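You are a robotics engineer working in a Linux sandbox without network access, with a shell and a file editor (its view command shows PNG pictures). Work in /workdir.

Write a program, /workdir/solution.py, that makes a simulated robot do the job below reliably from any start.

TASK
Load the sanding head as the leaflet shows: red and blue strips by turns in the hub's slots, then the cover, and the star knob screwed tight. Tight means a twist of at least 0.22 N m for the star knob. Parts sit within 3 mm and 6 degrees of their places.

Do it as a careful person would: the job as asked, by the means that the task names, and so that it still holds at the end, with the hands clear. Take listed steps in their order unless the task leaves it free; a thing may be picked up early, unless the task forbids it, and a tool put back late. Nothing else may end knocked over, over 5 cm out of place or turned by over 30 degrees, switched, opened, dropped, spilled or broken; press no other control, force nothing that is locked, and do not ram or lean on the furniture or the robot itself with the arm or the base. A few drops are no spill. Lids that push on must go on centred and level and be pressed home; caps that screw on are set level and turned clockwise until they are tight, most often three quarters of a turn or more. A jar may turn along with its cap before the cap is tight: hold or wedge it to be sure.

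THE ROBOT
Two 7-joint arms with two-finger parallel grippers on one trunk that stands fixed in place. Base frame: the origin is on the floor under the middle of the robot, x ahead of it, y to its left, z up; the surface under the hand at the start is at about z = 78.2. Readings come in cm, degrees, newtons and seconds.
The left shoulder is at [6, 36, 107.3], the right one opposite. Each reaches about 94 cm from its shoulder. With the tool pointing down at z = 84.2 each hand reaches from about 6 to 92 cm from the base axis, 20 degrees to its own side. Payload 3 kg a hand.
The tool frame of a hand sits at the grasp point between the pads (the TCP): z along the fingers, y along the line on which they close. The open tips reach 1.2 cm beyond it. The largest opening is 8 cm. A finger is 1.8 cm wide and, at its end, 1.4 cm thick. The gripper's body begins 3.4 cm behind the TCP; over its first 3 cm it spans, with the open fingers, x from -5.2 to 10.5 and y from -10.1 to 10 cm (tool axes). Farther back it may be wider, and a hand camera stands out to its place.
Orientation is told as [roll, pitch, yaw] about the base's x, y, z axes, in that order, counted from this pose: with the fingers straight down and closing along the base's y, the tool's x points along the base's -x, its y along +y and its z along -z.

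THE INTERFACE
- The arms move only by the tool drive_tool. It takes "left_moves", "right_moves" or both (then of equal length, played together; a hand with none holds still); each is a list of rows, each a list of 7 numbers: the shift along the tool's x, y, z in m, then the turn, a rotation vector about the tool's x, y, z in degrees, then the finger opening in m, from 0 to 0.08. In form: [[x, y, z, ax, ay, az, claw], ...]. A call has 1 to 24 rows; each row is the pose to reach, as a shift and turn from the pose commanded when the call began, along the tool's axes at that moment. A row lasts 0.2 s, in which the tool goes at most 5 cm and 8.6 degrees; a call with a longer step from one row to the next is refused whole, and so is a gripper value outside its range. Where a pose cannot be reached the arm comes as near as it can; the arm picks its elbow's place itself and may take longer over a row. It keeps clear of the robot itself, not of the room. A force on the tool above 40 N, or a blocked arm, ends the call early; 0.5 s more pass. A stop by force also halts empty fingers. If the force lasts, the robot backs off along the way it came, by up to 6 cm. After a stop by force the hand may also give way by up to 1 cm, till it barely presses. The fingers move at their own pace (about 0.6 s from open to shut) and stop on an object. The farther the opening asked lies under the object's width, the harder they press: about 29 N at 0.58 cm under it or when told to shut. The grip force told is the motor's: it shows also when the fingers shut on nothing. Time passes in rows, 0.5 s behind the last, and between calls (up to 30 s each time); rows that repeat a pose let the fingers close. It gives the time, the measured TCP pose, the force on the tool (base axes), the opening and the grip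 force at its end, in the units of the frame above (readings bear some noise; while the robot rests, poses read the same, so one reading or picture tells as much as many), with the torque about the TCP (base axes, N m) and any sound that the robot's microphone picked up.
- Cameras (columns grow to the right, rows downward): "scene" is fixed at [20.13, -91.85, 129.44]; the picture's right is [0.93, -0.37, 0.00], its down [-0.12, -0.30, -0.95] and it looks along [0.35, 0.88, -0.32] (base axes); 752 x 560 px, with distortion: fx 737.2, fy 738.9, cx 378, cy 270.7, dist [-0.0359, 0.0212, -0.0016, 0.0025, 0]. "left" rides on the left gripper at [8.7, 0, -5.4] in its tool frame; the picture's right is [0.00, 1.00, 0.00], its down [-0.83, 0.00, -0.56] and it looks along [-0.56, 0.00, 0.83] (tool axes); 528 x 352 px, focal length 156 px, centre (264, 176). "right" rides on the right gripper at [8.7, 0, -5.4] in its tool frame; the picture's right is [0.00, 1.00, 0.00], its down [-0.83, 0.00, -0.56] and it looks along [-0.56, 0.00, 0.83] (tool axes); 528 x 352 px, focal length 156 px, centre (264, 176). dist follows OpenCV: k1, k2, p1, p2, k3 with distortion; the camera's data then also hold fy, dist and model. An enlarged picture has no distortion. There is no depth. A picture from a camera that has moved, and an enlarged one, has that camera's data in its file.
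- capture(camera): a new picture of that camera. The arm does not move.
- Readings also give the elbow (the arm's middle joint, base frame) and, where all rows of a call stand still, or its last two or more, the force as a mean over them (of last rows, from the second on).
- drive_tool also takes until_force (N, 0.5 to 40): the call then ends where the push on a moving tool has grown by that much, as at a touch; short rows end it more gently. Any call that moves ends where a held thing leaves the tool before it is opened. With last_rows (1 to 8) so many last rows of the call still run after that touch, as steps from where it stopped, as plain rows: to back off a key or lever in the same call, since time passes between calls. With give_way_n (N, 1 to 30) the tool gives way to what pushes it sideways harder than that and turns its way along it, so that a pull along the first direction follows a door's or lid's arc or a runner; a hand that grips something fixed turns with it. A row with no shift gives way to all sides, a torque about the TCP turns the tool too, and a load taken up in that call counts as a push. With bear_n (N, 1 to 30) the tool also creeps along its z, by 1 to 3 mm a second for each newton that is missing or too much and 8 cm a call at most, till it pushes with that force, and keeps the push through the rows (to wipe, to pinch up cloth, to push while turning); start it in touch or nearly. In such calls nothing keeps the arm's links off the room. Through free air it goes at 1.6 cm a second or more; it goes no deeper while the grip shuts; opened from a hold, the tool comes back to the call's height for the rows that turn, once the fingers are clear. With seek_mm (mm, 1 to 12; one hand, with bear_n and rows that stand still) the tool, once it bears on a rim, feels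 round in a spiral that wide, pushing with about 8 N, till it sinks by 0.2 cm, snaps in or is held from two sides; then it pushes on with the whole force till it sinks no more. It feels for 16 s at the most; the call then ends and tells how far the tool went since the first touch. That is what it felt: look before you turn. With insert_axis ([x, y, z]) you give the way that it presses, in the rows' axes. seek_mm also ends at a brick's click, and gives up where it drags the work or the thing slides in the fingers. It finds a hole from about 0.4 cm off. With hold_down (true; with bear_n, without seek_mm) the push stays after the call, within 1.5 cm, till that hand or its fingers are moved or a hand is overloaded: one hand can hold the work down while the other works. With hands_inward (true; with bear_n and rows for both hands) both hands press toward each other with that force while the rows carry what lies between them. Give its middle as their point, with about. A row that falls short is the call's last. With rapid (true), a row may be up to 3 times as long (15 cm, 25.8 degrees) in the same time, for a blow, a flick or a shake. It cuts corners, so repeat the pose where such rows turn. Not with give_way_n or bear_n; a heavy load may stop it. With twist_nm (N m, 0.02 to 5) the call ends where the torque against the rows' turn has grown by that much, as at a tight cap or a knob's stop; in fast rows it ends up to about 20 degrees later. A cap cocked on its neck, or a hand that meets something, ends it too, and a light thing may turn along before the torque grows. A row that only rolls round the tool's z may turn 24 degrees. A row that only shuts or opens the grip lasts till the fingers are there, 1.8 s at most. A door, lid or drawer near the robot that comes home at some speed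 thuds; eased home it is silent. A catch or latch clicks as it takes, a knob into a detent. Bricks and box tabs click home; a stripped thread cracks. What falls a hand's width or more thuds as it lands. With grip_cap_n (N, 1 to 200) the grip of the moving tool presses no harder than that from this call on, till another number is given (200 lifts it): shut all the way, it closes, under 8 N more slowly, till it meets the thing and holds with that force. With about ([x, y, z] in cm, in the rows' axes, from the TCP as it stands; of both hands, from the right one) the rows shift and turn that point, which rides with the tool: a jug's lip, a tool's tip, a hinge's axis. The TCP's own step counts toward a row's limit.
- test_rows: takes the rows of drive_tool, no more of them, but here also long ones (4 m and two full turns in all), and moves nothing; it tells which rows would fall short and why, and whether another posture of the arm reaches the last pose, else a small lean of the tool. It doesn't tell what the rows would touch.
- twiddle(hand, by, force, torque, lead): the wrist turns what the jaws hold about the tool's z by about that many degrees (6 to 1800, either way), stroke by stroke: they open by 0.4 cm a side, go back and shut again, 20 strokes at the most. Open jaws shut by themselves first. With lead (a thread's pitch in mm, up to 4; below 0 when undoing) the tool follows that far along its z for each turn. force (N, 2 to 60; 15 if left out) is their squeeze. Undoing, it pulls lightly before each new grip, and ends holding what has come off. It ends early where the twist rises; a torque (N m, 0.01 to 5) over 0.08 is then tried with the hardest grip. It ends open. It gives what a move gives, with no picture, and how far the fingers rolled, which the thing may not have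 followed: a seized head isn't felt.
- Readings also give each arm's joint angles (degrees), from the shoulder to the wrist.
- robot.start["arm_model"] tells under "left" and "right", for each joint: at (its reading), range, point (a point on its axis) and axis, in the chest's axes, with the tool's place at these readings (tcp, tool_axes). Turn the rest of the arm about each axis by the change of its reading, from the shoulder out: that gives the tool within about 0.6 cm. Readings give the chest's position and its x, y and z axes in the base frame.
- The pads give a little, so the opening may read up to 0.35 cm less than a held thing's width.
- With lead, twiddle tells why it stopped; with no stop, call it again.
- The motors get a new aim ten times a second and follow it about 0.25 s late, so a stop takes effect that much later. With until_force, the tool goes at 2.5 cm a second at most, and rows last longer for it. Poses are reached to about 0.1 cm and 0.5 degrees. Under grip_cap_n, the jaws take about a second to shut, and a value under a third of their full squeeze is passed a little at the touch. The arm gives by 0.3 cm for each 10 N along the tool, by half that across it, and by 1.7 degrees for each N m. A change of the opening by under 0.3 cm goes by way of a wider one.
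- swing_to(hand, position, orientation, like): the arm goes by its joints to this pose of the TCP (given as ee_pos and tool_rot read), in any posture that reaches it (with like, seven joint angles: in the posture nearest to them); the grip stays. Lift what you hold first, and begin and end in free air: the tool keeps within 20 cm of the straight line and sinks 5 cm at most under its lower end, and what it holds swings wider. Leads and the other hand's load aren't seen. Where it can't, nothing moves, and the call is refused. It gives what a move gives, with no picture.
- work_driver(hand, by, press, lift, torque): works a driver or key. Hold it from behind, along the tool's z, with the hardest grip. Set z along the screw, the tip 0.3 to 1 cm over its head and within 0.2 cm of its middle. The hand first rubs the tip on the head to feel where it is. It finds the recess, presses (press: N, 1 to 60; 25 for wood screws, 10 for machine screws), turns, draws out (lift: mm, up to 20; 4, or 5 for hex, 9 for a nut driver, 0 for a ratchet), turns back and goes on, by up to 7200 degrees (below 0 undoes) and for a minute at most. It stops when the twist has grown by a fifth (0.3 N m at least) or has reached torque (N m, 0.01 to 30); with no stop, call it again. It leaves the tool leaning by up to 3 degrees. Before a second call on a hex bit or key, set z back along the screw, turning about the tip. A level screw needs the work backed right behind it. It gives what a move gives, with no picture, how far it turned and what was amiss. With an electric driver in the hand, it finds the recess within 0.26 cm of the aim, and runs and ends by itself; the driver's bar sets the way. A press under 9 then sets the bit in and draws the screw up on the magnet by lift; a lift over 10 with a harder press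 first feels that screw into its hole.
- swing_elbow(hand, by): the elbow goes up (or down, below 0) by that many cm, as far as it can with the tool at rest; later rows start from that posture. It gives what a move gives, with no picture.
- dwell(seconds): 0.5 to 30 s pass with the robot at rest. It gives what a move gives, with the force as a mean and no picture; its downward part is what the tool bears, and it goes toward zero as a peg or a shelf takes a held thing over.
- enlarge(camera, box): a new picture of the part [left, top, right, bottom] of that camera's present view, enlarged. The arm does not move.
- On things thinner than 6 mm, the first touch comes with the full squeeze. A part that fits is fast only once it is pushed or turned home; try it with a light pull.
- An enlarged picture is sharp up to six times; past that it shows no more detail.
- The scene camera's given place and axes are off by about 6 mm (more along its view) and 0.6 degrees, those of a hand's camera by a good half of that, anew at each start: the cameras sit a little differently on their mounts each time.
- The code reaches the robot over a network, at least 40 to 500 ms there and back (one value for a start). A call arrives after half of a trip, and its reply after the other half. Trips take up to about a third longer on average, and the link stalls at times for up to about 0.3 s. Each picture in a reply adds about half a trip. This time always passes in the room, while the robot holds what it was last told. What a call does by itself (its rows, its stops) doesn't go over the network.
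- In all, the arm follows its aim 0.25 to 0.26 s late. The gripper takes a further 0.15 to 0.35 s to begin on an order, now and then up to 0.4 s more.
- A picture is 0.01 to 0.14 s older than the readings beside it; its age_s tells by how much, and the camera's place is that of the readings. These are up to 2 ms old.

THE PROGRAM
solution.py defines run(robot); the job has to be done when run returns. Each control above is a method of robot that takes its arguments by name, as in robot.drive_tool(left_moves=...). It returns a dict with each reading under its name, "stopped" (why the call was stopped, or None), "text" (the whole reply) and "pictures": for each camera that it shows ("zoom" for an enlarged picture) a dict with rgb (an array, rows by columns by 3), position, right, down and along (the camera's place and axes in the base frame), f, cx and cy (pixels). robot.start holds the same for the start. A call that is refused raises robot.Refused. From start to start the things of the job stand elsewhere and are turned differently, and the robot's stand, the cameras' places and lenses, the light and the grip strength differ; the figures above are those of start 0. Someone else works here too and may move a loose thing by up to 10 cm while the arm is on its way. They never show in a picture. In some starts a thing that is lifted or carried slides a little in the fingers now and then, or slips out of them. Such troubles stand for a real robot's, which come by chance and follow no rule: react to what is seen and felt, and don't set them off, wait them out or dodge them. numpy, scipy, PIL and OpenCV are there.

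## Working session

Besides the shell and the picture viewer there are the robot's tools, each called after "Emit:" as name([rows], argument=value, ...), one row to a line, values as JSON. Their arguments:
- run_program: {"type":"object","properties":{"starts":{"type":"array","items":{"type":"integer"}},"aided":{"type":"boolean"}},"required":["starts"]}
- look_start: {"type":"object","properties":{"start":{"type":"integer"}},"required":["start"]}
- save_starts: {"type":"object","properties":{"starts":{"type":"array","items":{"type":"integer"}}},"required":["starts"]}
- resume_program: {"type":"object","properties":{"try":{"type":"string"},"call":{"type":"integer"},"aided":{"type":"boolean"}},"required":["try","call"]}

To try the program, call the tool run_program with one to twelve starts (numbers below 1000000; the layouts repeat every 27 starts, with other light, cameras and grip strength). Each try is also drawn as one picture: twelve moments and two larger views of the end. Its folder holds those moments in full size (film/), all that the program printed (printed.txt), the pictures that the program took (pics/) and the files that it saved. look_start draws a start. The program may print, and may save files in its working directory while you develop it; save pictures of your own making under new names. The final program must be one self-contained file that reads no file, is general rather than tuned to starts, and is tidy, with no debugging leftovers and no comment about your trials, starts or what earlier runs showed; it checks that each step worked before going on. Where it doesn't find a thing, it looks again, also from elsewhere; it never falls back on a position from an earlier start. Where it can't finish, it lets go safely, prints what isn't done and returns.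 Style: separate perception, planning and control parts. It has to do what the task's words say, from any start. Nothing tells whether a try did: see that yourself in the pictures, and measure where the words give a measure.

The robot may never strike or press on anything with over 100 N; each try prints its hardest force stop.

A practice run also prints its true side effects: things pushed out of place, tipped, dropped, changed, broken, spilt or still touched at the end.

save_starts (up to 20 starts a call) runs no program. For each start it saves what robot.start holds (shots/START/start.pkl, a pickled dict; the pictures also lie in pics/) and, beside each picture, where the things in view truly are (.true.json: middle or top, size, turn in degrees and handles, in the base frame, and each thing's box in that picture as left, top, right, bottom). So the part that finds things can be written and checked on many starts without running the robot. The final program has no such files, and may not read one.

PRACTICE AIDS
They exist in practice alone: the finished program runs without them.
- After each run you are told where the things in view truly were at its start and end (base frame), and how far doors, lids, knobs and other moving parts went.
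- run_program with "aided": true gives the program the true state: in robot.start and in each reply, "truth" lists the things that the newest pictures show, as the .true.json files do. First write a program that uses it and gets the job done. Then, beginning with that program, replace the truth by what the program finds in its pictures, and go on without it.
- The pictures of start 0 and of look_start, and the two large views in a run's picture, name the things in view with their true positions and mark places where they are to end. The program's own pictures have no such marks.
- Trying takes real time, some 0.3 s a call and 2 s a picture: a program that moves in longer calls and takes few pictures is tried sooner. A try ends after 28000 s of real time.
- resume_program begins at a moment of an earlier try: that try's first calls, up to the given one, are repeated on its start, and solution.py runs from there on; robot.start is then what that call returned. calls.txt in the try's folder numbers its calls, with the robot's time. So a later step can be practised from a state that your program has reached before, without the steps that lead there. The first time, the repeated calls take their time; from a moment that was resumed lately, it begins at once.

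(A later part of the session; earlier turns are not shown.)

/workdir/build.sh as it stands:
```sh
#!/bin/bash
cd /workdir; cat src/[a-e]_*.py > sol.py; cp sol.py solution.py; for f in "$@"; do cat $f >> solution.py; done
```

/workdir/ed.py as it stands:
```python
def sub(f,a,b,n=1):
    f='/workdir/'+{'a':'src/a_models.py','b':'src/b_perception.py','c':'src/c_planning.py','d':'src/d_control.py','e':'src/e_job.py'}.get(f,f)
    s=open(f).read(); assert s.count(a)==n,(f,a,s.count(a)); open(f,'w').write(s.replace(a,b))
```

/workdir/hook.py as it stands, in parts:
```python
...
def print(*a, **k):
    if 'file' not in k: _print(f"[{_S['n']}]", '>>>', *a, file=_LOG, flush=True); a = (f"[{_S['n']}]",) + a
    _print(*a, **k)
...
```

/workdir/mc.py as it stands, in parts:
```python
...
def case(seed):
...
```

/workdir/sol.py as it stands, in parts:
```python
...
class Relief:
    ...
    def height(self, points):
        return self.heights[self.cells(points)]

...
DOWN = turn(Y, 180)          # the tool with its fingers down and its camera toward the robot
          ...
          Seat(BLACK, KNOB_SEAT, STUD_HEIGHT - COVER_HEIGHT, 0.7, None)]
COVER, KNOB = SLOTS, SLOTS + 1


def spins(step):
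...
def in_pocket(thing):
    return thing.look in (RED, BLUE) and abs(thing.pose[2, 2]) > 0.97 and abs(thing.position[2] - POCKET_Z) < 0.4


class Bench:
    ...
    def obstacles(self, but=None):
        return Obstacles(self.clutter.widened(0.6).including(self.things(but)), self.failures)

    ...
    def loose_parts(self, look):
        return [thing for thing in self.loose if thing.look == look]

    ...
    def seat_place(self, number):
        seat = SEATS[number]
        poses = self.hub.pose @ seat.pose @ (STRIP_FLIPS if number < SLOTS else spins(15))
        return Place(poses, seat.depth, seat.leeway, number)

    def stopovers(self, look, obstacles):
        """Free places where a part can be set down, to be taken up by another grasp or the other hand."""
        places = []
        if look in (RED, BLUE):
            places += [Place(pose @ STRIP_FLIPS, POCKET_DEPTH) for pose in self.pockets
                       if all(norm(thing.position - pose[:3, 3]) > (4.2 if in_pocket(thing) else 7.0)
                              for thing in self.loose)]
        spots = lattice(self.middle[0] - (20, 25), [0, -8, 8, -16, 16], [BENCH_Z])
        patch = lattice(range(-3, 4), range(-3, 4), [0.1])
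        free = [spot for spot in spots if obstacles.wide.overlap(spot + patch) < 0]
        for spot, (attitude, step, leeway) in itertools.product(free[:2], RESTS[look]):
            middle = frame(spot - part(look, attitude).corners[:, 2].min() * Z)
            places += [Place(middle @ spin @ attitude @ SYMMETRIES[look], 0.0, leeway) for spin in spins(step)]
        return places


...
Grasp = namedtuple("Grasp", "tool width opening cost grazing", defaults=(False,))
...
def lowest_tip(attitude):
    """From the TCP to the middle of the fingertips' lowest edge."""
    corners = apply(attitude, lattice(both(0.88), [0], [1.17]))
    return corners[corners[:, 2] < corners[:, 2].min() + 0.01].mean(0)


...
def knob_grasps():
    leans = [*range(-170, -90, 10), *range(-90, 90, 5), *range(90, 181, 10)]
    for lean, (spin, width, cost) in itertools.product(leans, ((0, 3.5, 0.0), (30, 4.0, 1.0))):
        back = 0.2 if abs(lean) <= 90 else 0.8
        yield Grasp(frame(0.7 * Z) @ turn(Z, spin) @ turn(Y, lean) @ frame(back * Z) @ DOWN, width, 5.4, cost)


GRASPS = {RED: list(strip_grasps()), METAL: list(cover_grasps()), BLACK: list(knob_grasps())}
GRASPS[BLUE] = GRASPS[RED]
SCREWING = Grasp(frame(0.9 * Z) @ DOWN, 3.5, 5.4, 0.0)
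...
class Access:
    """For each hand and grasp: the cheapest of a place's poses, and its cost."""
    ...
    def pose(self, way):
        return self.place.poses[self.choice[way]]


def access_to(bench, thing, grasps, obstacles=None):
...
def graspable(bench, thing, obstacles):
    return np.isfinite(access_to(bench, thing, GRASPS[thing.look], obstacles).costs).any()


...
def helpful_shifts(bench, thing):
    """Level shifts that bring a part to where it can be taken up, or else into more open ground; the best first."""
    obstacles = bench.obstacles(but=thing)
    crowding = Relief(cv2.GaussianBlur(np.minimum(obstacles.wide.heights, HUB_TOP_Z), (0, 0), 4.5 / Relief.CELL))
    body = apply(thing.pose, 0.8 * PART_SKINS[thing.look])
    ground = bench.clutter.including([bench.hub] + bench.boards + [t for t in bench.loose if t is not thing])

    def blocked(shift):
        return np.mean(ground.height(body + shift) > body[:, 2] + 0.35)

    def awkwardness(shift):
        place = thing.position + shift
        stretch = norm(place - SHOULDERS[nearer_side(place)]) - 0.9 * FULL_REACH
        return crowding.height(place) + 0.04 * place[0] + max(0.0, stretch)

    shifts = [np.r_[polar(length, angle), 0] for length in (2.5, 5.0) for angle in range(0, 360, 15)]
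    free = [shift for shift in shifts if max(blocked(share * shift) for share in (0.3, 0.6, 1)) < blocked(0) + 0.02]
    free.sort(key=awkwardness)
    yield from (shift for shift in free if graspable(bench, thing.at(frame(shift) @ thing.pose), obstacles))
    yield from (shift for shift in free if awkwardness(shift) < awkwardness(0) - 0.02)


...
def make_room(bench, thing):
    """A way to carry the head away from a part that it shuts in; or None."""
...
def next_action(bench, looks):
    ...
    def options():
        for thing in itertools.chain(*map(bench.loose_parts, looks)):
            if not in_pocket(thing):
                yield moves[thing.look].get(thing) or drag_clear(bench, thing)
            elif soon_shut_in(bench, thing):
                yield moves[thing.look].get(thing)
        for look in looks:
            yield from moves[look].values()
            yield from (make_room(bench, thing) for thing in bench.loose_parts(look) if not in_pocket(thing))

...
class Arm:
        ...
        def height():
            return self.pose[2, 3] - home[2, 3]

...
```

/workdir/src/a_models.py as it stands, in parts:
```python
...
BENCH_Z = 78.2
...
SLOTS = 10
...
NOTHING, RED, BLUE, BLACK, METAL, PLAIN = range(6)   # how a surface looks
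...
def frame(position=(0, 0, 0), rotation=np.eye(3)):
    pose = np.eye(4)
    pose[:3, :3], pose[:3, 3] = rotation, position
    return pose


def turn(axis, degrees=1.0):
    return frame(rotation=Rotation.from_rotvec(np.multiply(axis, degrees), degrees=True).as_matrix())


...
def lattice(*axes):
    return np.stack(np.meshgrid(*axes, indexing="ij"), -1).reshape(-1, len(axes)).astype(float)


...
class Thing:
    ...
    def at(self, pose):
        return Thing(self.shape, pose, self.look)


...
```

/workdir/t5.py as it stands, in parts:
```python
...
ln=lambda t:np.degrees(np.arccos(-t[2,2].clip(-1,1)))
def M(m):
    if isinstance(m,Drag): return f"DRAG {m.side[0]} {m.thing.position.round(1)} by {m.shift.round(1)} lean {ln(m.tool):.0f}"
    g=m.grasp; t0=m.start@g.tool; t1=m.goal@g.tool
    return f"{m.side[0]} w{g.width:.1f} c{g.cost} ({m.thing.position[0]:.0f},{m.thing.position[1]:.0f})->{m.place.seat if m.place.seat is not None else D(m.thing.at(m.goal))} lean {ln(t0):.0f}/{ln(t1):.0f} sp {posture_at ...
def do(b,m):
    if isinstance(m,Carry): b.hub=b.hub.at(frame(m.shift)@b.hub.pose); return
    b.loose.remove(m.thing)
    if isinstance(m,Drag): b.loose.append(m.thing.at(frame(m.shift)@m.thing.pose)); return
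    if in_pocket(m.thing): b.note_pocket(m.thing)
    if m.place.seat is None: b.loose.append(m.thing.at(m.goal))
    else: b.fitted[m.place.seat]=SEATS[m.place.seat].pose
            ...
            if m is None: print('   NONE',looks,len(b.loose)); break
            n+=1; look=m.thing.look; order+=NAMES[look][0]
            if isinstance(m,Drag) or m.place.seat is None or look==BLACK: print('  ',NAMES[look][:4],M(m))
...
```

```bash
cd /workdir && cat src/b_perception.py
```

```text
# =============================================================================
# Perception: from pictures to poses; nothing here moves the robot
# =============================================================================

Matches = namedtuple("Matches", "points pixels normals found outline offsets")
Fit = namedtuple("Fit", "outline edges area")

FREE = (1.0, 1.0, 1.0, 15, 15, 15)          # how far a pose may be off: cm along and degrees about x, y, z
UPRIGHT = (1.0, 1.0, 0.03, 0.2, 0.2, 15)
LEVEL = (1.0, 1.0, 1.0, 1, 1, 10)

# Changes of pose from which a fit is tried again if it came out poor.
SHOVED = lattice((-0.9, 0, 0.9), (-0.9, 0, 0.9), [0], [0], [0], [0])
SLID = lattice((-0.6, 0, 0.6), [0], (0, 0.7), [0], (-10, 0, 10), [0])       # between the pads, in the tool's axes
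MISJUDGED = 0.8 * np.concatenate([np.eye(3, 6), -np.eye(3, 6)])


def camera_pose(picture):
    left, _, right = np.linalg.svd(np.column_stack([picture[k] for k in ("right", "down", "along")]))
    return frame(picture["position"], left @ right)


class View:
    """A picture with its camera's pose and the gripper that stands in it."""

    def __init__(self, picture, mount_error=np.eye(4), gripper=()):
        self.rgb = picture["rgb"]
        self.pose = camera_pose(picture) @ mount_error
        self.focal = picture["f"]
        self.centre = np.array([picture["cx"], picture["cy"]]) - 0.5
        self.size = np.array(self.rgb.shape[1::-1])
        self.gripper = list(gripper)

    @property
    def eye(self):
        return self.pose[:3, 3]

    @property
    def matrix(self):
        """Takes a direction in the base frame to homogeneous pixels."""
        lens = np.array([[self.focal, 0, self.centre[0]], [0, self.focal, self.centre[1]], [0, 0, 1]])
        return lens @ self.pose[:3, :3].T

    def project(self, points):
        local = (points - self.eye) @ self.pose[:3, :3]
        return self.centre + self.focal * local[..., :2] / np.maximum(local[..., 2:], 1e-3)

    def rays(self, pixels):
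        return unit(np.column_stack([(pixels - self.centre) / self.focal, np.ones(len(pixels))]) @ self.pose[:3, :3].T)

    def holds(self, pixels, margin=3):
        return ((pixels > margin) & (pixels < self.size - 1 - margin)).all(-1)

    def pixels_per_cm(self, point):
        return self.focal / max(3.0, (point - self.eye) @ self.pose[:3, 2])

    @cached_property
    def lab(self):
        return cv2.GaussianBlur(cv2.cvtColor(self.rgb.astype(np.float32) / 255, cv2.COLOR_RGB2Lab), (0, 0), 0.8)

    @cached_property
    def tones(self):
        """Redness, coolness and lightness as log ratios, counted from those of the bench's wood."""
        red, green, blue = cv2.split(np.log(cv2.GaussianBlur(self.rgb.astype(np.float32), (0, 0), 0.6) + 8))
        tones = np.stack([red - green, blue - red, green])
        wood = (tones[0] < 0.4) & (tones[1] < -0.27) & (tones[1] > -0.8)
        usual = np.median(tones[:, wood], 1) if wood.mean() > 0.03 else np.array([0.17, -0.44, 4.8])
        return tones - usual.astype(np.float32)[:, None, None]

    def contrast(self, look):
        """A picture that is higher on surfaces of this look than beside them."""
        redness, coolness, lightness = self.tones
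        return {RED: 1.6 * redness + 0.6 * coolness, BLUE: coolness, BLACK: -lightness - redness,
                METAL: lightness + redness + coolness}[look]

    def evidence(self, look):
        """From -1 (not this look) to 1 (this look), for each pixel."""
        _, coolness, lightness = self.tones
        red = self.contrast(RED) - 0.36
        blue = np.minimum(coolness - 0.78, coolness - 0.62 - 0.7 * lightness)
        grey = coolness - 0.25
        unpainted = -np.maximum(red, blue)
        margin = {RED: red, BLUE: blue,
                  BLACK: np.minimum(np.maximum(np.minimum(grey, 0.3 - lightness), -0.9 - lightness), unpainted),
                  METAL: np.minimum(np.minimum(grey, lightness + 0.2), unpainted)}[look]
        return np.clip(margin / 0.1, -1, 1)


def sample(image, pixels, mode=cv2.INTER_LINEAR):
    """The picture's values at a two-dimensional array of pixels; zero outside it."""
    return cv2.remap(image, np.clip(pixels, -9, 9000).astype(np.float32), None, mode)


# ---- Fitting a model to the edges in pictures -------------------------------

def visible_edges(thing, view, others):
    """Edge points in sight, with their pixels, normals and the side on which the thing's look lies."""
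    edges = thing.shape.edges
    sight = edges.points - apply(inv(thing.pose), view.eye)
    front_a, front_b = dot(sight, edges.normal_a) < 0, dot(sight, edges.normal_b) < 0
    sharp = dot(edges.normal_a, edges.normal_b) < 0.8
    shown = np.where(sharp, front_a | front_b, front_a ^ front_b)
    shown &= np.abs(dot(unit(sight), edges.tangents)) < 0.98
    points = apply(thing.pose, edges.points)
    pixels = view.project(points)
    shown &= view.holds(pixels)
    scene = [thing] + list(others) + view.gripper
    depth, _ = first_hit(scene, view.eye, view.rays(pixels[shown]))
    shown[shown] = depth > norm(sight[shown], axis=1) - 0.05
    points, pixels = points[shown], pixels[shown]
    along = unit(view.project(points + 0.01 * edges.tangents[shown] @ thing.pose[:3, :3].T) - pixels)
    normals = np.column_stack([along[:, 1], -along[:, 0]])
    ahead, behind = (first_hit(scene, view.eye, view.rays(pixels + step * normals))[1] == thing.look
                     for step in (1.2, -1.2))
    return points, pixels, normals, ahead.astype(int) - behind


def match_edges(thing, view, others, reach):
    """Seek each visible edge point's edge in the picture, up to `reach` cm to either side."""
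    points, pixels, normals, side = visible_edges(thing, view, others)
    if len(points) == 0:
        return Matches(points, pixels, normals, side > 0, side > 0, side * 1.0)
    span = max(2.0, reach * view.pixels_per_cm(thing.position))
    steps = np.arange(-math.ceil(span) - 1.5, math.ceil(span) + 1.6, 0.5)
    lines = pixels[:, None] + steps[:, None] * normals[:, None]
    colours = sample(view.lab, lines, cv2.INTER_CUBIC)
    slope = norm(colours[:, 3:-1] - colours[:, 1:-3], axis=2)
    before, peak, after = slope[:, :-2], slope[:, 1:-1], slope[:, 2:]
    contrast = sample(view.contrast(thing.look), lines)
    rise = (contrast[:, 6:] - contrast[:, :-6]) * side[:, None]
    score = np.where(side[:, None] == 0, 1.0, np.clip(rise / 0.4, 0, 1) * (rise > 0.06))
    score = score * np.sqrt(peak) * (peak >= after) * (peak > before) * (peak > 1.0)
    score *= np.exp(-0.5 * (steps[3:-3] / span) ** 2) * view.holds(lines[:, 3:-3])
    best = np.arange(len(points)), score.argmax(1)
    bend = np.minimum(before[best] - 2 * peak[best] + after[best], -1e-6)
    offsets = steps[3:-3][best[1]] + np.clip(0.25 * (before[best] - after[best]) / bend, -0.5, 0.5)
    return Matches(points, pixels + offsets[:, None] * normals, normals, score[best] > 0, side != 0, offsets)


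def refine(thing, views, others, slack=FREE, about=None, reaches=(0.5, 0.4, 0.25, 0.15, 0.07, 0.04)):
    """The thing, moved so that its edges lie on those in the views.

    `slack` says how far it may be off along and about the axes of the frame `about`.
    """
    about = frame(thing.position) if about is None else about
    local, change = inv(about) @ thing.pose, np.zeros(6)
    for reach in reaches:
        rows, misses = [], []
        for view in views:
            match = match_edges(thing, view, others, reach)
            used = match.found & (match.outline | (reach < 0.1))
            points = match.points[used]
            own = apply(inv(about), points)
            moved = np.array([view.project(apply(about @ nudge(0.01 * axis), own)) for axis in np.eye(6)])
            scale = max(0.7, reach * view.pixels_per_cm(thing.position) / 4)
            rows.append(dot(moved - view.project(points), match.normals[used]).T / 0.01 / scale)
            misses.append(match.offsets[used] / scale)
        rows, misses = np.concatenate(rows), np.concatenate(misses)
        prior, step = 4 / np.square(slack), np.zeros(6)
        for softness in (9, 4, 2, 1, 1):
            weights = 1 / (1 + (misses - rows @ step) ** 2 / softness)
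            step = np.linalg.solve(rows.T * weights @ rows + np.diag(prior), rows.T @ (weights * misses) - prior * change)
        change += step
        thing = thing.at(about @ nudge(change) @ local)
    return thing


def assess(thing, views, others):
    """The shares of the thing's outline, of all its edges and of its area that the views bear out."""
    outline, edges, area = [], [], []
    tolerance = 0.04 if len(views) == 1 else 0.06
    for view in views:
        match = match_edges(thing, view, others, 1.5 * tolerance)
        close = match.found & (np.abs(match.offsets) < max(1.0, tolerance * view.pixels_per_cm(thing.position)))
        outline += list(close[match.outline])
        edges += list(close)
        corners = view.project(thing.corners)
        pixels = lattice(*np.linspace(corners.min(0), corners.max(0), 32).T)
        pixels = pixels[view.holds(pixels)]
        hidden_at = first_hit(list(others) + view.gripper, view.eye, view.rays(pixels))[0]
        hits = [first_hit([thing], view.eye, view.rays(pixels + step)) for step in lattice(both(1.5), both(1.5))]
        inside = np.all([(look == thing.look) & (depth < hidden_at) for depth, look in hits], 0)
        if inside.any():
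            area += list(sample(view.evidence(thing.look), pixels[inside][None])[0] > -0.9)
    return Fit(*(sum(hits) / max(len(hits), 15) for hits in (outline, edges, area)))


def convincing(fit):
    return fit.outline > 0.55 and fit.edges > 0.45 and sum(fit) > 1.7


def best_fit(guesses, views, others, slack=FREE, about=None):
    """Refine each guess, and give the one that the views bear out best, with its fit."""
    things = [refine(guess, views, others, slack, about) for guess in guesses]
    return max(((thing, assess(thing, views, others)) for thing in things), key=lambda pair: sum(pair[1]))


def track(thing, views, others, slack, changes, about=None):
    """The thing as the views show it near its supposed pose, with its fit."""
    about = frame(thing.position) if about is None else about
    seen, fit = best_fit([thing], views, others, slack, about)
    if sum(fit) < 2.4:
        guesses = [thing.at(about @ nudge(change) @ inv(about) @ thing.pose) for change in changes]
        rival, rival_fit = best_fit(guesses, views, others, slack, about)
        if sum(rival_fit) > sum(fit) + 0.1:
            return rival, rival_fit
    return seen, fit


# ---- Finding things with no good guess --------------------------------------

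def hub_guesses(views, low, high, scale, count):
    """The likeliest poses of the hub within a rectangle, by the pattern of its top face."""
    xs, ys = (np.arange(a - 4.4, b + 4.4, 1 / scale) for a, b in zip(low, high))
    plane = lattice(xs, ys, [HUB_TOP_Z]).reshape(len(xs), len(ys), 3)
    images = [sample(view.contrast(METAL), view.project(plane)) for view in views]
    half = int(4.4 * scale)
    ticks = np.arange(-half, half + 1) / scale
    in_sight = np.array([view.holds(view.project(plane[half:-half, half:-half])) for view in views])
    yaws, scores = np.arange(-108, -72, 4.0), []
    for yaw in yaws:
        _, look = first_hit([Thing(HUB, turn(Z, yaw))], 300 * Z, unit(lattice(ticks, ticks, [-300])))
        pattern = cv2.GaussianBlur((look == METAL).reshape(len(ticks), -1).astype(np.float32), (0, 0), 1.0)
        likeness = [cv2.matchTemplate(image, pattern, cv2.TM_CCOEFF_NORMED) for image in images]
        scores.append((np.maximum(likeness, 0) ** 3 * in_sight).sum(0))
    best, guesses = np.max(scores, 0), []
    for _ in range(count):
        i, j = np.unravel_index(best.argmax(), best.shape)
        yaw = yaws[np.argmax([score[i, j] for score in scores])]
        guesses.append(Thing(HUB, frame(plane[i + half, j + half]) @ turn(Z, yaw), METAL))
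        cv2.circle(best, (int(j), int(i)), half, -1, -1)
    return guesses


def calibrate(sightings):
    """The error of a hand camera's mount and the hub, from (view, hub as it appears there) pairs."""
    data = []
    for view, hub in sightings:
        match = match_edges(hub, view, [], 0.05)
        data.append((view, apply(inv(hub.pose), match.points[match.found]),
                     match.pixels[match.found], match.normals[match.found], heading(hub.pose[:3, 0])))
    first = sightings[0][1]
    yaw = heading(first.pose[:3, 0])

    def hub_pose(x):
        return frame((x[6], x[7], HUB_TOP_Z)) @ turn(Z, x[8])

    def misses(x):
        out = [x[:6] / 0.3]
        for view, points, pixels, normals, seen_yaw in data:
            slots_on = seen_yaw - yaw - wrapped(seen_yaw - yaw, 360 / SLOTS)
            seeming = view.pose @ inv(nudge(x[:6])) @ inv(view.pose) @ hub_pose(x) @ turn(Z, slots_on)
            out.append(dot(view.project(apply(seeming, points)) - pixels, normals))
        return np.concatenate(out)

    result = least_squares(misses, np.r_[np.zeros(6), first.position[:2], yaw], loss="soft_l1")
    return nudge(result.x[:6]), first.at(hub_pose(result.x))


def unexplained(view, look, others, rays, height):
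    """The evidence along rays; NaN where they meet a known thing that has the same look or is above this height."""
    pixels, flat = view.project(view.eye + rays), rays.reshape(-1, 3)
    depth, looks = first_hit(list(others) + view.gripper, view.eye, flat)
    known = (looks == look) | (view.eye[2] + np.minimum(depth, 1e3) * flat[:, 2] > height)
    return np.where(known.reshape(rays.shape[:2]) | ~view.holds(pixels, 1), np.nan, sample(view.evidence(look), pixels))


def likely_places(look, views, others, clutter, low, high, heights):
    """Scored points, the best first, at which the views agree on a patch of this look that is nothing known."""
    xs, ys = (np.arange(a, b, 0.5) for a, b in zip(low, high))
    support, bulky = Relief().including(others).widened(2.0), clutter.bulky().widened(2.0)
    blur = 4.0 if look == METAL else 2.0
    layers = []
    for z in heights:
        points = lattice(xs, ys, [z]).reshape(len(xs), len(ys), 3)
        votes = np.full((len(views), len(xs), len(ys)), -1.0, np.float32)
        hinted = sum(sample(view.evidence(look), view.project(points)) > 0 for view in views) >= 2
        hinted &= z < support.height(points) + 4.5
        if hinted.any():
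            for vote, view in zip(votes, views):
                vote[hinted] = unexplained(view, look, others, unit(points[hinted][:, None] - view.eye), z + 0.2)[:, 0]
        agreed = np.clip(np.nansum(votes + 1, 0) / (2 * np.isfinite(votes).sum(0) + 1), 0, 1) ** 4
        agreed *= np.where(bulky.height(points) > BENCH_Z + 1, 0.2, 1.0)
        layers.append(cv2.GaussianBlur(agreed, (0, 0), blur) - cv2.GaussianBlur(agreed, (0, 0), 3.5 * blur))
    best = np.max(layers, 0)
    peaks = np.argwhere((best == ndimage.maximum_filter(best, 7)) & (best > 0.05))
    peaks = sorted(peaks, key=lambda cell: -best[tuple(cell)])
    return [(best[i, j], np.array([xs[i], ys[j], heights[np.argmax([layer[i, j] for layer in layers])]]))
            for i, j in peaks]


def pose_guesses(look, views, others, place, attitudes, spread, count, cell=0.25):
    """The poses near a place whose silhouettes agree best with the views, one for each attitude."""
    shape = SHAPES[look]
    shifts = lattice(*(np.arange(-half, half + 0.01, cell) for half in spread))
    inner, border = math.ceil(1.1 * shape.radius / cell), math.ceil(norm(spread) / cell) + 1
    ticks = np.arange(-inner - border, inner + border + 1) * cell
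    windows = []
    for view in views:
        sight = place - view.eye
        across = unit(np.cross(view.pose[:3, 1], sight))
        axes = np.array([across, np.cross(unit(sight), across)])
        rays = unit(sight + lattice(ticks, ticks) @ axes).reshape(len(ticks), len(ticks), 3)
        evidence = np.nan_to_num(unexplained(view, look, others, rays, place[2] + 1)).astype(np.float32)
        cells = tuple(np.round(shifts @ axes.T / cell).astype(int).T + border)
        windows.append((sight, rays[border:-border, border:-border].reshape(-1, 3), evidence, cells))
    ranked = []
    for attitude in attitudes:
        rotation, score = attitude[:3, :3], 0
        for sight, rays, evidence, cells in windows:
            pattern = shape.cast(-sight @ rotation, rays @ rotation)[1] == look
            pattern = pattern.reshape(2 * inner + 1, -1).astype(np.float32)
            score = score + cv2.matchTemplate(evidence, pattern, cv2.TM_CCORR)[cells]
        ranked.append((score.max(), part(look, frame(place + shifts[score.argmax()]) @ attitude)))
    return [thing for _, thing in sorted(ranked, key=lambda pair: -pair[0])[:count]]


def directions(step, farthest):
    """Rotations that tip z evenly to all sides, by up to `farthest` degrees."""
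    for tilt in np.arange(0, farthest + 1, step):
        count = max(1, round(360 * math.sin(math.radians(tilt)) / step))
        for k in range(count):
            yield turn(Z, 360 * k / count) @ turn(X, tilt)


def all_attitudes(look):
    """The ways in which a part may lie, save those that its symmetry makes alike."""
    if look == METAL:
        return list(directions(12, 180))
    if look == BLACK:
        return [tip @ turn(Z, spin) for tip in directions(15, 180) for spin in (0, 15, 30, 45)]
    return [tip @ turn(Z, spin) @ turn(X, 90) for tip in directions(15, 90) for spin in range(0, 360, 15)]


def lookalikes(thing):
    """The thing in the poses that its silhouette hardly tells apart."""
    if thing.look in (RED, BLUE):       # the painted face is nearly square
        middle, angles = frame(-0.25 * X), (0, 90, 180, 270)
    else:                               # the disc hides the boss, the star hides the stem
        middle, angles = frame((-0.6 if thing.look == METAL else 0.72) * Z), (0, 180)
    return [thing.at(thing.pose @ middle @ turn(Y, angle) @ inv(middle)) for angle in angles]


def has_room(thing, others):
    """Whether a part could be where it seems to be: neither sunk into the bench nor inside something else."""
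    points = apply(thing.pose, PART_SKINS[thing.look])
    depths = [BENCH_Z - points[:, 2]] + [other.shape.depth(apply(inv(other.pose), points)) for other in others]
    return np.mean(np.max(depths, 0) > 0.25) < 0.3


def in_sight(thing, views, others):
    """Whether enough of a part shows to go by."""
    shown, at_best = (sum(len(visible_edges(thing, view, hiding)[0]) for view in views) for hiding in (others, []))
    return shown > 0.2 * at_best


def recognise(look, views, others, place):
    """The part that close views show near a place, in whatever attitude; or None."""
    guesses = pose_guesses(look, views, others, place, all_attitudes(look), (2.4, 2.4, 2.1), 40, cell=0.3)
    attitudes = [frame(rotation=guess.pose[:3, :3]) for guess in guesses]
    guesses = pose_guesses(look, views, others, guesses[0].position, attitudes, (0.9, 0.9, 0.9), 5, cell=0.15)
    thing, _ = best_fit(guesses, views, others)
    thing, _ = best_fit(lookalikes(thing), views, others)
    thing, fit = track(thing, views, others, FREE, MISJUDGED, thing.pose)
    return thing if convincing(fit) and has_room(thing, others) and in_sight(thing, views, others) else None


def standing_strips(views, hub):
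    """The strips that stand upright round the hub, as wide views show them."""
    middle, strips = hub.position[:2], []
    attitudes = [turn(Z, yaw) for yaw in range(0, 360, 6)]
    for colour in (RED, BLUE):
        leads = likely_places(colour, views, [hub], Relief(), middle - (22, 34), middle + (22, 34), [POCKET_Z + 1])
        for _, place in leads:
            if all(norm(place[:2] - strip.position[:2]) > 3.2 for strip in strips):
                near = sorted(views, key=lambda view: norm(view.eye - place))[:4]
                guess, = pose_guesses(colour, near, [hub], place - Z, attitudes, (2, 2, 0), 1, cell=0.2)
                strip, fit = best_fit([guess, guess.at(guess.pose @ frame(-0.5 * X) @ turn(Z, 180))],
                                      near, [hub] + strips, UPRIGHT)
                if fit.area > 0.5:
                    strips.append(strip)
    return strips


def boards_under(strips, hub):
    """The parts boards, from the rows in which their strips stand."""
    boards = []
    for strip in strips:
        offsets = apply(inv(strip.pose), [other.position for other in strips])
        row = apply(strip.pose, offsets[(np.abs(offsets[:, 0]) < 3) & (np.abs(offsets[:, 1]) < 2.4 * POCKET_PITCH)])
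        if len(row) == 5:
            middle = np.r_[row.mean(0)[:2], POCKET_Z]
            along = np.linalg.svd(row - row.mean(0))[2][0]
            pose = frame(middle) @ turn(Z, heading(along) + 90)
            boards.append(Thing(BOARDS[1 if pose[:3, 0] @ (middle - hub.position) > 0 else -1], pose))
    return boards


# ---- The heights of everything else on the bench ----------------------------

class Relief:
    """Heights over the bench on a grid."""

    CELL = 0.2
    LOW, HIGH = np.array([20.0, -75.0]), np.array([125.0, 75.0])

    def __init__(self, heights=None):
        cells = np.round((self.HIGH - self.LOW) / self.CELL).astype(int)
        self.heights = np.full(cells, BENCH_Z, np.float32) if heights is None else heights

    def cells(self, points):
        index = ((points[..., :2] - self.LOW) / self.CELL).astype(np.int32)
        return tuple(np.clip(index[..., k], 0, self.heights.shape[k] - 1) for k in (0, 1))

    def height(self, points):
        return self.heights[self.cells(points)]

    def overlap(self, points):
        """How deep the deepest of these points lies under the surface."""
        return float((self.height(points) - points[:, 2]).max())

    def including(self, things):
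        heights = self.heights.copy()
        for thing in things:
            rows, columns = (np.arange(index.min(), index.max() + 1) for index in self.cells(thing.corners))
            ground = (lattice(rows, columns, [0]) + 0.5) * self.CELL + np.r_[self.LOW, thing.position[2]]
            sky = thing.position + 1000 * Z
            rays = unit(ground - sky)
            tops = sky[2] + first_hit([thing], sky, rays)[0] * rays[:, 2]
            patch = np.ix_(rows, columns)
            heights[patch] = np.maximum(heights[patch], tops.reshape(len(rows), -1))
        return Relief(heights)

    def widened(self, margin):
        size = 2 * round(margin / self.CELL) + 1
        return Relief(cv2.dilate(self.heights, cv2.getStructuringElement(cv2.MORPH_ELLIPSE, (size, size))))

    def bulky(self):
        """Only the bumps that are larger than any part."""
        bumps, _ = ndimage.label(self.heights > BENCH_Z + 1)
        large = np.bincount(bumps.ravel())[bumps] * self.CELL ** 2 > 50
        return Relief(np.where(large, self.heights, np.float32(BENCH_Z)))

    def without(self, things):
        """With the bumps that these things made taken out."""
        tops = Relief().including(things).widened(1.8).heights
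        return Relief(np.where((tops > BENCH_Z) & (self.heights < tops + 2.5), np.float32(BENCH_Z), self.heights))

    def tidied(self, things):
        """With no small bumps on or near these things, and with the gaps in what is left bridged."""
        known = Relief().including(things).widened(3.0).heights > BENCH_Z
        heights = np.where(known, self.bulky().heights, self.heights)
        bridged = cv2.morphologyEx(heights, cv2.MORPH_CLOSE, cv2.getStructuringElement(cv2.MORPH_ELLIPSE, (31, 31)))
        return Relief(np.where(known, heights, bridged))


def texture(view):
    """The picture's fine pattern at even contrast, blank where the gripper stands."""
    grey = np.log(view.rgb.astype(np.float32) + 12).mean(2)
    fine = cv2.GaussianBlur(grey, (0, 0), 0.7) - cv2.GaussianBlur(grey, (0, 0), 2.5)
    fine /= np.sqrt(cv2.GaussianBlur(fine * fine, (0, 0), 2.5) + 0.006 ** 2)
    columns, rows = (np.arange(2, size, 4) for size in view.size)
    own = first_hit(view.gripper, view.eye, view.rays(lattice(columns, rows)))[1].reshape(len(columns), -1).T
    own = cv2.dilate(np.ascontiguousarray(own, np.uint8), np.ones((5, 5), np.uint8))
    return fine * (cv2.resize(own, tuple(view.size), interpolation=cv2.INTER_NEAREST) == NOTHING)


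def depth_map(view, pattern, neighbours):
    """Depth for each pixel by a plane sweep against (view, pattern) neighbours; NaN where unsure."""
    back = inv(view.matrix)
    best, depth = np.full(pattern.shape, 1.1, np.float32), np.full(pattern.shape, np.nan, np.float32)
    for nearness in np.linspace(1 / 70, 1 / 11, 130):
        score = 0
        for other, other_pattern in neighbours:
            warp = other.matrix @ (back + nearness * np.outer(view.eye - other.eye, Z))
            seen = cv2.warpPerspective(other_pattern, warp, tuple(view.size),
                                       flags=cv2.INTER_LINEAR | cv2.WARP_INVERSE_MAP)
            score = score + np.maximum(cv2.blur(pattern * seen, (7, 7)), 0.1)
        depth[score > best] = 1 / nearness
        best = np.maximum(best, score)
    return depth


def relief_from(views):
    """What stands on the bench, from the depths on which at least three views agree."""
    patterns = [texture(view) for view in views]
    depths = []
    for view, pattern in zip(views, patterns):
        by_distance = sorted(zip(views, patterns), key=lambda pair: norm(pair[0].eye - view.eye))
        depths.append(depth_map(view, pattern, by_distance[1:5]))
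    cloud = []
    for view, depth in zip(views, depths):
        rows, columns = np.nonzero(np.isfinite(depth))
        rays = np.column_stack([columns, rows, np.ones(len(rows))]) @ inv(view.matrix).T
        points, votes = view.eye + depth[rows, columns, None] * rays, 0
        for other, other_depth in zip(views, depths):
            pixels = other.project(points)
            column, row = np.clip(np.round(pixels), 0, other.size - 1).astype(int).T
            expected = (points - other.eye) @ other.pose[:3, 2]
            votes = votes + (other.holds(pixels, 0) & (np.abs(other_depth[row, column] - expected) < 0.02 * expected))
        cloud.append(points[votes >= 3])
    edges = [np.arange(a, b + 0.01, 0.5) for a, b in zip([*Relief.LOW, BENCH_Z + 1.8], [*Relief.HIGH, BENCH_Z + 30])]
    counts = np.histogramdd(np.concatenate(cloud), edges)[0]
    groups, _ = ndimage.label(counts >= 2, np.ones((3, 3, 3)))
    solid = (groups > 0) & (np.bincount(groups.ravel())[groups] >= 40)     # small specks are false matches
    tops = np.where(solid, edges[2][:-1] + 0.25, BENCH_Z).max(2).astype(np.float32)
    tops = cv2.medianBlur(cv2.morphologyEx(tops, cv2.MORPH_CLOSE, np.ones((3, 3), np.uint8)), 3)
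    return Relief(cv2.resize(tops, Relief().heights.shape[::-1], interpolation=cv2.INTER_NEAREST))
```

```bash
cd /workdir && ./build.sh hook.py && python mc.py 11 127 69 3 59; cat > t9.py <<'E'
from mc import *
for seed in map(int,sys.argv[1:]):
    s,b,th=case(seed)
    g=GRASPS[BLACK]; a=access_to(b,th,g)
    leans=[*range(-170, -90, 10), *range(-90, 90, 5), *range(90, 181, 10)]
    print(seed, th.position, th.pose[2,:3]); print(' start', sorted({leans[k//2] for k in np.nonzero(np.isfinite(a.costs))[1]}))
    ob=b.obstacles()
    print(' seat', sorted({leans[k//2] for k in np.nonzero(np.isfinite(Access(g,b.seat_place(KNOB),ob).costs))[1]}))
    for p in b.stopovers(BLACK,ob)[:17]:
        print('  ',p.poses[0][:3,3].round(1),p.poses[0][:3,2].round(1),sorted({leans[k//2] for k in np.nonzero(np.isfinite(Access(g,p,ob).costs))[1]}))
E
python t9.py 11 127
```

```text
11 FAIL DDDDDDDDDDD start 3 [77.5  0. ] star [ 71.7 -23.8  80.4] up [ 0. -0. -1.] end [ 17.5 -27.6  80.4]
127 FAIL DDDDDDDDDDDD start 13 [67.5  0. ] star [ 66.6 -20.8  80.4] up [-0. -0. -1.] end [ 16.3 -37.8  80.4]
69 FAIL . start 1 [ 77.5 -10. ] blue [ 81.5 -19.8  81.6] up [0. 0. 1.] end [ 81.5 -19.8  81.6]
3 FAIL  start 21 [77.5  0. ] star [91.2 -6.4 79.7] up [0.  0.8 0.5] end [91.2 -6.4 79.7]
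59 FAIL  start 21 [77.5  0. ] star [86.2  0.3 79.7] up [0.7 0.4 0.5] end [86.2  0.3 79.7]
11 [ 71.7  -23.78  80.39] [ 0. -0. -1.]
 start [-170, 170, 180]
 seat [-65, -60, -55, -50, -45, -40, -35, -30, -25, -20, -15, -10, -5, 0, 5, 10, 15, 20, 25, 30, 35, 40, 45, 50, 55, 60, 65, 70]
   [57.5  0.  79.5] [0. 0. 1.] [-35, -30, -25, -20, -15, -10, -5, 0, 5, 10, 15, 20, 25, 30, 35, 40, 45, 50, 55]
   [57.5  0.  79.7] [ 0.  -0.9  0.5] [-90, -85, -80, -75, -70, -65, -60, -55, -50, -45, -40, -35, -30, -25, -20, -15, -10, -5, 25, 30, 35, 40, 45, 50, 55, 60, 65, 70, 75, 80, 85, 90, 100, 110]
   [57.5  0.  79.7] [ 0.6 -0.6  0.5] [-75, -70, -65, -60, -55, -50, -45, -40, -35, 35, 40, 45, 50, 55, 60, 65, 70, 75, 80, 85, 90, 100, 110]
   [57.5  0.  79.7] [ 0.9 -0.   0.5] [-75, -70, -65, -60, -55, -50, -45, -40, 50, 55, 60, 65, 70, 75, 80, 85, 90, 100, 110]
   [57.5  0.  79.7] [0.6 0.6 0.5] [-75, -70, -65, -60, -55, -50, -45, -40, -35, 30, 35, 40, 45, 50, 55, 60, 65, 70, 75, 80, 85, 90, 100, 110]
   [57.5  0.  79.7] [0.  0.9 0.5] [-90, -85, -80, -75, -70, -65, -60, -55, -50, -45, -40, -35, -30, -25, -20, -15, -10, -5, 25, 30, 35, 40, 45, 50, 55, 60, 65, 70, 75, 80, 85, 90, 100, 110]
   [57.5  0.  79.7] [-0.6  0.6  0.5] [-90, -85, -80, -75, -70, -65, -60, -55, -50, -45, -40, -35, -30, -25, -20, -15, -10, -5, 45, 50, 55, 60, 65, 70, 75, 80, 85, 90]
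   [57.5  0.  79.7] [-0.9  0.   0.5] [-85, -80, -75, -70, -65, -60, -55, -50, -45, -40, -35, -30, -25, -20, -15, -10, -5, 45, 50, 55, 60, 65, 70, 75, 80, 85]
   [57.5  0.  79.7] [-0.6 -0.6  0.5] [-90, -85, -80, -75, -70, -65, -60, -55, -50, -45, -40, -35, -30, -25, -20, -15, -10, -5, 45, 50, 55, 60, 65, 70, 75, 80, 85, 90]
   [57.5  0.  80.1] [ 0. -1.  0.] [-120, -110, -100, -90, -85, -80, -75, -70, -65, -60, -55, -50, -45, -40, -35, 55, 60, 65, 70, 75, 80, 85, 90, 100, 110, 120, 130, 140]
   [57.5  0.  80.1] [ 0.7 -0.7  0. ] [-100, -90, -85, -80, -75, -70, 70, 75, 80, 85, 90, 100, 110, 120, 130, 140]
   [57.5  0.  80.1] [ 1. -0.  0.] [-100, -90, -85, -80, -75, -70, 80, 85, 90, 100, 110, 120, 130, 140]
   [57.5  0.  80.1] [0.7 0.7 0. ] [-100, -90, -85, -80, -75, -70, 65, 70, 75, 80, 85, 90, 100, 110, 120, 130, 140]
   [57.5  0.  80.1] [0. 1. 0.] [-120, -110, -100, -90, -85, -80, -75, -70, -65, -60, -55, -50, -45, -40, -35, 55, 60, 65, 70, 75, 80, 85, 90, 100, 110, 120, 130, 140]
   [57.5  0.  80.1] [-0.7  0.7  0. ] [-120, -110, -100, -90, -85, -80, -75, -70, -65, -60, -55, -50, -45, -40, -35, 75, 80, 85, 90, 100, 110, 120]
   [57.5  0.  80.1] [-1.  0.  0.] [-110, -100, -90, -85, -80, -75, -70, -65, -60, -55, -50, -45, -40, -35, 75, 80, 85, 90, 100, 110]
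   [57.5  0.  80.1] [-0.7 -0.7  0. ] [-120, -110, -100, -90, -85, -80, -75, -70, -65, -60, -55, -50, -45, -40, -35, 75, 80, 85, 90, 100, 110, 120]
127 [ 66.59 -20.81  80.39] [-0. -0. -1.]
 start [-170, 170, 180]
 seat [-65, -60, -55, -50, -45, -40, -35, -30, -25, -20, -15, -10, -5, 0, 5, 10, 15, 20, 25, 30, 35, 40, 45, 50, 55, 60, 65, 70]
   [47.5  0.  79.5] [0. 0. 1.] [-35, -30, -25, -20, -15, -10, -5, 0, 5, 10, 15, 20, 25, 30, 35, 40, 45, 50, 55]
   [47.5  0.  79.7] [ 0.  -0.9  0.5] [-90, -85, -80, -75, -70, -65, -60, -55, -50, -45, -40, -35, -30, -25, -20, -15, -10, -5, 25, 30, 35, 40, 45, 50, 55, 60, 65, 70, 75, 80, 85, 90, 100, 110]
   [47.5  0.  79.7] [ 0.6 -0.6  0.5] [-70, -65, -60, -55, -50, -45, -40, -35, 35, 40, 45, 50, 55, 60, 65, 70, 75, 80, 85, 90, 100, 110]
   [47.5  0.  79.7] [ 0.9 -0.   0.5] [-70, -65, -60, -55, -50, -45, -40, 50, 55, 60, 65, 70, 75, 80, 85, 90, 110]
   [47.5  0.  79.7] [0.6 0.6 0.5] [-70, -65, -60, -55, -50, -45, -40, -35, 30, 35, 40, 45, 50, 55, 60, 65, 70, 75, 80, 85, 90, 100, 110]
   [47.5  0.  79.7] [0.  0.9 0.5] [-90, -85, -80, -75, -70, -65, -60, -55, -50, -45, -40, -35, -30, -25, -20, -15, -10, -5, 25, 30, 35, 40, 45, 50, 55, 60, 65, 70, 75, 80, 85, 90, 100, 110]
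   [47.5  0.  79.7] [-0.6  0.6  0.5] [-90, -85, -80, -75, -70, -65, -60, -55, -50, -45, -40, -35, -30, -25, -20, -15, -10, -5, 50, 55, 60, 65, 70, 75, 80, 85, 90]
   [47.5  0.  79.7] [-0.9  0.   0.5] [-85, -80, -75, -70, -65, -60, -55, -50, -45, -40, -35, -30, -25, -10, -5, 50, 55, 60, 65, 70, 75, 80, 85]
   [47.5  0.  79.7] [-0.6 -0.6  0.5] [-90, -85, -80, -75, -70, -65, -60, -55, -50, -45, -40, -35, -30, -25, -20, -15, -10, -5, 50, 55, 60, 65, 70, 75, 80, 85, 90]
   [47.5  0.  80.1] [ 0. -1.  0.] [-120, -110, -100, -90, -85, -80, -75, -70, -65, -60, -55, -50, -45, -40, -35, 55, 60, 65, 70, 75, 80, 85, 90, 100, 110, 120, 130, 140]
   [47.5  0.  80.1] [ 0.7 -0.7  0. ] [-100, -90, -85, -80, -75, -70, 70, 75, 80, 85, 90, 100, 110, 120, 130, 140]
   [47.5  0.  80.1] [ 1. -0.  0.] [-100, -90, -85, -80, -75, -70, 80, 85, 90, 100, 110, 120, 140]
   [47.5  0.  80.1] [0.7 0.7 0. ] [-100, -90, -85, -80, -75, -70, 65, 70, 75, 80, 85, 90, 100, 110, 120, 130, 140]
   [47.5  0.  80.1] [0. 1. 0.] [-120, -110, -100, -90, -85, -80, -75, -70, -65, -60, -55, -50, -45, -40, -35, 55, 60, 65, 70, 75, 80, 85, 90, 100, 110, 120, 130, 140]
   [47.5  0.  80.1] [-0.7  0.7  0. ] [-120, -110, -100, -90, -85, -80, -75, -70, -65, -60, -55, -50, -45, -40, -35, 80, 85, 90, 100, 110, 120]
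   [47.5  0.  80.1] [-1.  0.  0.] [-110, -100, -90, -85, -80, -75, -70, -65, -60, -55, -40, -35, 80, 85, 90, 100, 110]
   [47.5  0.  80.1] [-0.7 -0.7  0. ] [-120, -110, -100, -90, -85, -80, -75, -70, -65, -60, -55, -50, -45, -40, -35, 80, 85, 90, 100, 110, 120]
```

```bash
cd /workdir && python - <<'E'
from ed import sub
sub('c','''        yield Grasp(frame(0.7 * Z) @ turn(Z, spin) @ turn(Y, lean) @ frame(back * Z) @ DOWN, width, 5.4, cost)
''','''        yield Grasp(frame(0.7 * Z) @ turn(Z, spin) @ turn(Y, lean) @ frame(back * Z) @ DOWN, width, 5.4, cost)
    for lean, spin in itertools.product(range(-60, 61, 10), (0, 30)):       # by the stem
        tool = turn(Z, spin) @ turn(Y, lean) @ DOWN
        yield Grasp(turn(X, 180) @ frame((0.1 - lowest_tip(tool)[2]) * Z) @ tool, 1.9, 3.8, 3.0)
''')
sub('c','''        return crowding.height(place) + 0.04 * place[0] + max(0.0, stretch)
''','''        return crowding.height(place) + 0.04 * abs(place[0] - bench.middle[0] + OPEN_GROUND) + max(0.0, stretch)
''')
sub('c','''    yield from (shift for shift in free if graspable(bench, thing.at(frame(shift) @ thing.pose), obstacles))
''','''    if not graspable(bench, thing, obstacles):
        yield from (shift for shift in free if graspable(bench, thing.at(frame(shift) @ thing.pose), obstacles))
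''')
sub('c','''        spots = lattice(self.middle[0] - (20, 25), [0, -8, 8, -16, 16], [BENCH_Z])''','''        spots = lattice(self.middle[0] - OPEN_GROUND - (0, 5), [0, -8, 8, -16, 16], [BENCH_Z])''')
sub('c','''COVER, KNOB = SLOTS, SLOTS + 1
''','''COVER, KNOB = SLOTS, SLOTS + 1
OPEN_GROUND = 20.0           # this far before the hub both hands have room to lean
''')
sub('c','''            yield from (make_room(bench, thing) for thing in bench.loose_parts(look) if not in_pocket(thing))''','''            yield from (make_room(bench, thing) for thing in bench.loose_parts(look))''')
sub('t5.py','''def M(m):
''','''def M(m):
    if isinstance(m,Carry): return f"CARRY {m.shift}"
''')
sub('t5.py','''            n+=1; look=m.thing.look;''','''            if isinstance(m,Carry): print('  ',M(m)); do(b,m); continue
            n+=1; look=m.thing.look;''')
E
./build.sh hook.py && python mc.py 11 127 69; (python t5.py $(seq 0 2 26) > t5a.txt & python t5.py $(seq 1 2 26) > t5b.txt; wait); grep -hE 'moves|NONE|CARRY|DRAG|screw None' t5a.txt t5b.txt | awk '{print $1,$2,$3}' | tr '\n' ';'
```

```text
11 ok SF start 3 [77.5  0. ] star [ 71.7 -23.8  80.4] up [ 0. -0. -1.]
127 ok SF start 13 [67.5  0. ] star [ 66.6 -20.8  80.4] up [-0. -0. -1.]
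69 ok .CF start 1 [62.73 -7.4 ] blue [ 81.5 -19.8  81.6] up [0. 0. 1.]
moves 12 rrrrrbbbbbcs;moves 12 rrrrrbbbbbcs;moves 12 rrrrrbbbbbcs;moves 12 rrrrrbbbbbcs;moves 12 rrrrrbbbbbcs;moves 12 rrrrrbbbbbcs;moves 12 rrrrrbbbbbcs;moves 12 rrrrrbbbbbcs;moves 12 rrrrrbbbbbcs;moves 12 rrrrrbbbbbcs;moves 12 rrrrrbbbbbcs;moves 12 rrrrrbbbbbcs;moves 12 rrrrrbbbbbcs;moves 12 rrrrrbbbbbcs;moves 12 rrrrrbbbbbcs;moves 12 rrrrrbbbbbcs;moves 12 rrrrrbbbbbcs;moves 13 rrrrrbbbbbcss;moves 12 rrrrrbbbbbcs;moves 12 rrrrrbbbbbcs;moves 12 rrrrrbbbbbcs;moves 12 rrrrrbbbbbcs;moves 12 rrrrrbbbbbcs;moves 12 rrrrrbbbbbcs;moves 12 rrrrrbbbbbcs;moves 12 rrrrrbbbbbcs;moves 12 rrrrrbbbbbcs;
```

```bash
cd /workdir && ./build.sh hook.py && python -c "import solution" && rm -f log.txt rec.pkl; ls; df -h . | tail -1; free -m
```

```text
bias.py
build.sh
cal0.py
cal1.py
cal2.py
col0.py
dev.py
ed.py
fit0.py
fits.py
fix14.pkl
fix17.pkl
fix2.pkl
fix2b.pkl
fix3.pkl
hook.py
lay.py
lg.sh
lib0.py
m.png
m2.png
m3.png
mc.py
mont.py
p1.txt
p2.txt
pics
res.py
resume.py
runs
shots
sol.py
solution.py
src
src_v1
st0.py
start0
summ.py
t1.py
t2.py
t3.py
t4.py
t5.py
t5a.txt
t5b.txt
t6.py
t7.py
t8.py
t9.py
truth.py
tune.py
x1.py
x2.py
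x3.py
x4.py
x5.py
/dev/vda        252G  3.4G   78G   5% /
               total        used        free      shared  buff/cache   available
Mem:            3984         390        3515          13         302        3594
Swap:              0           0           0
```

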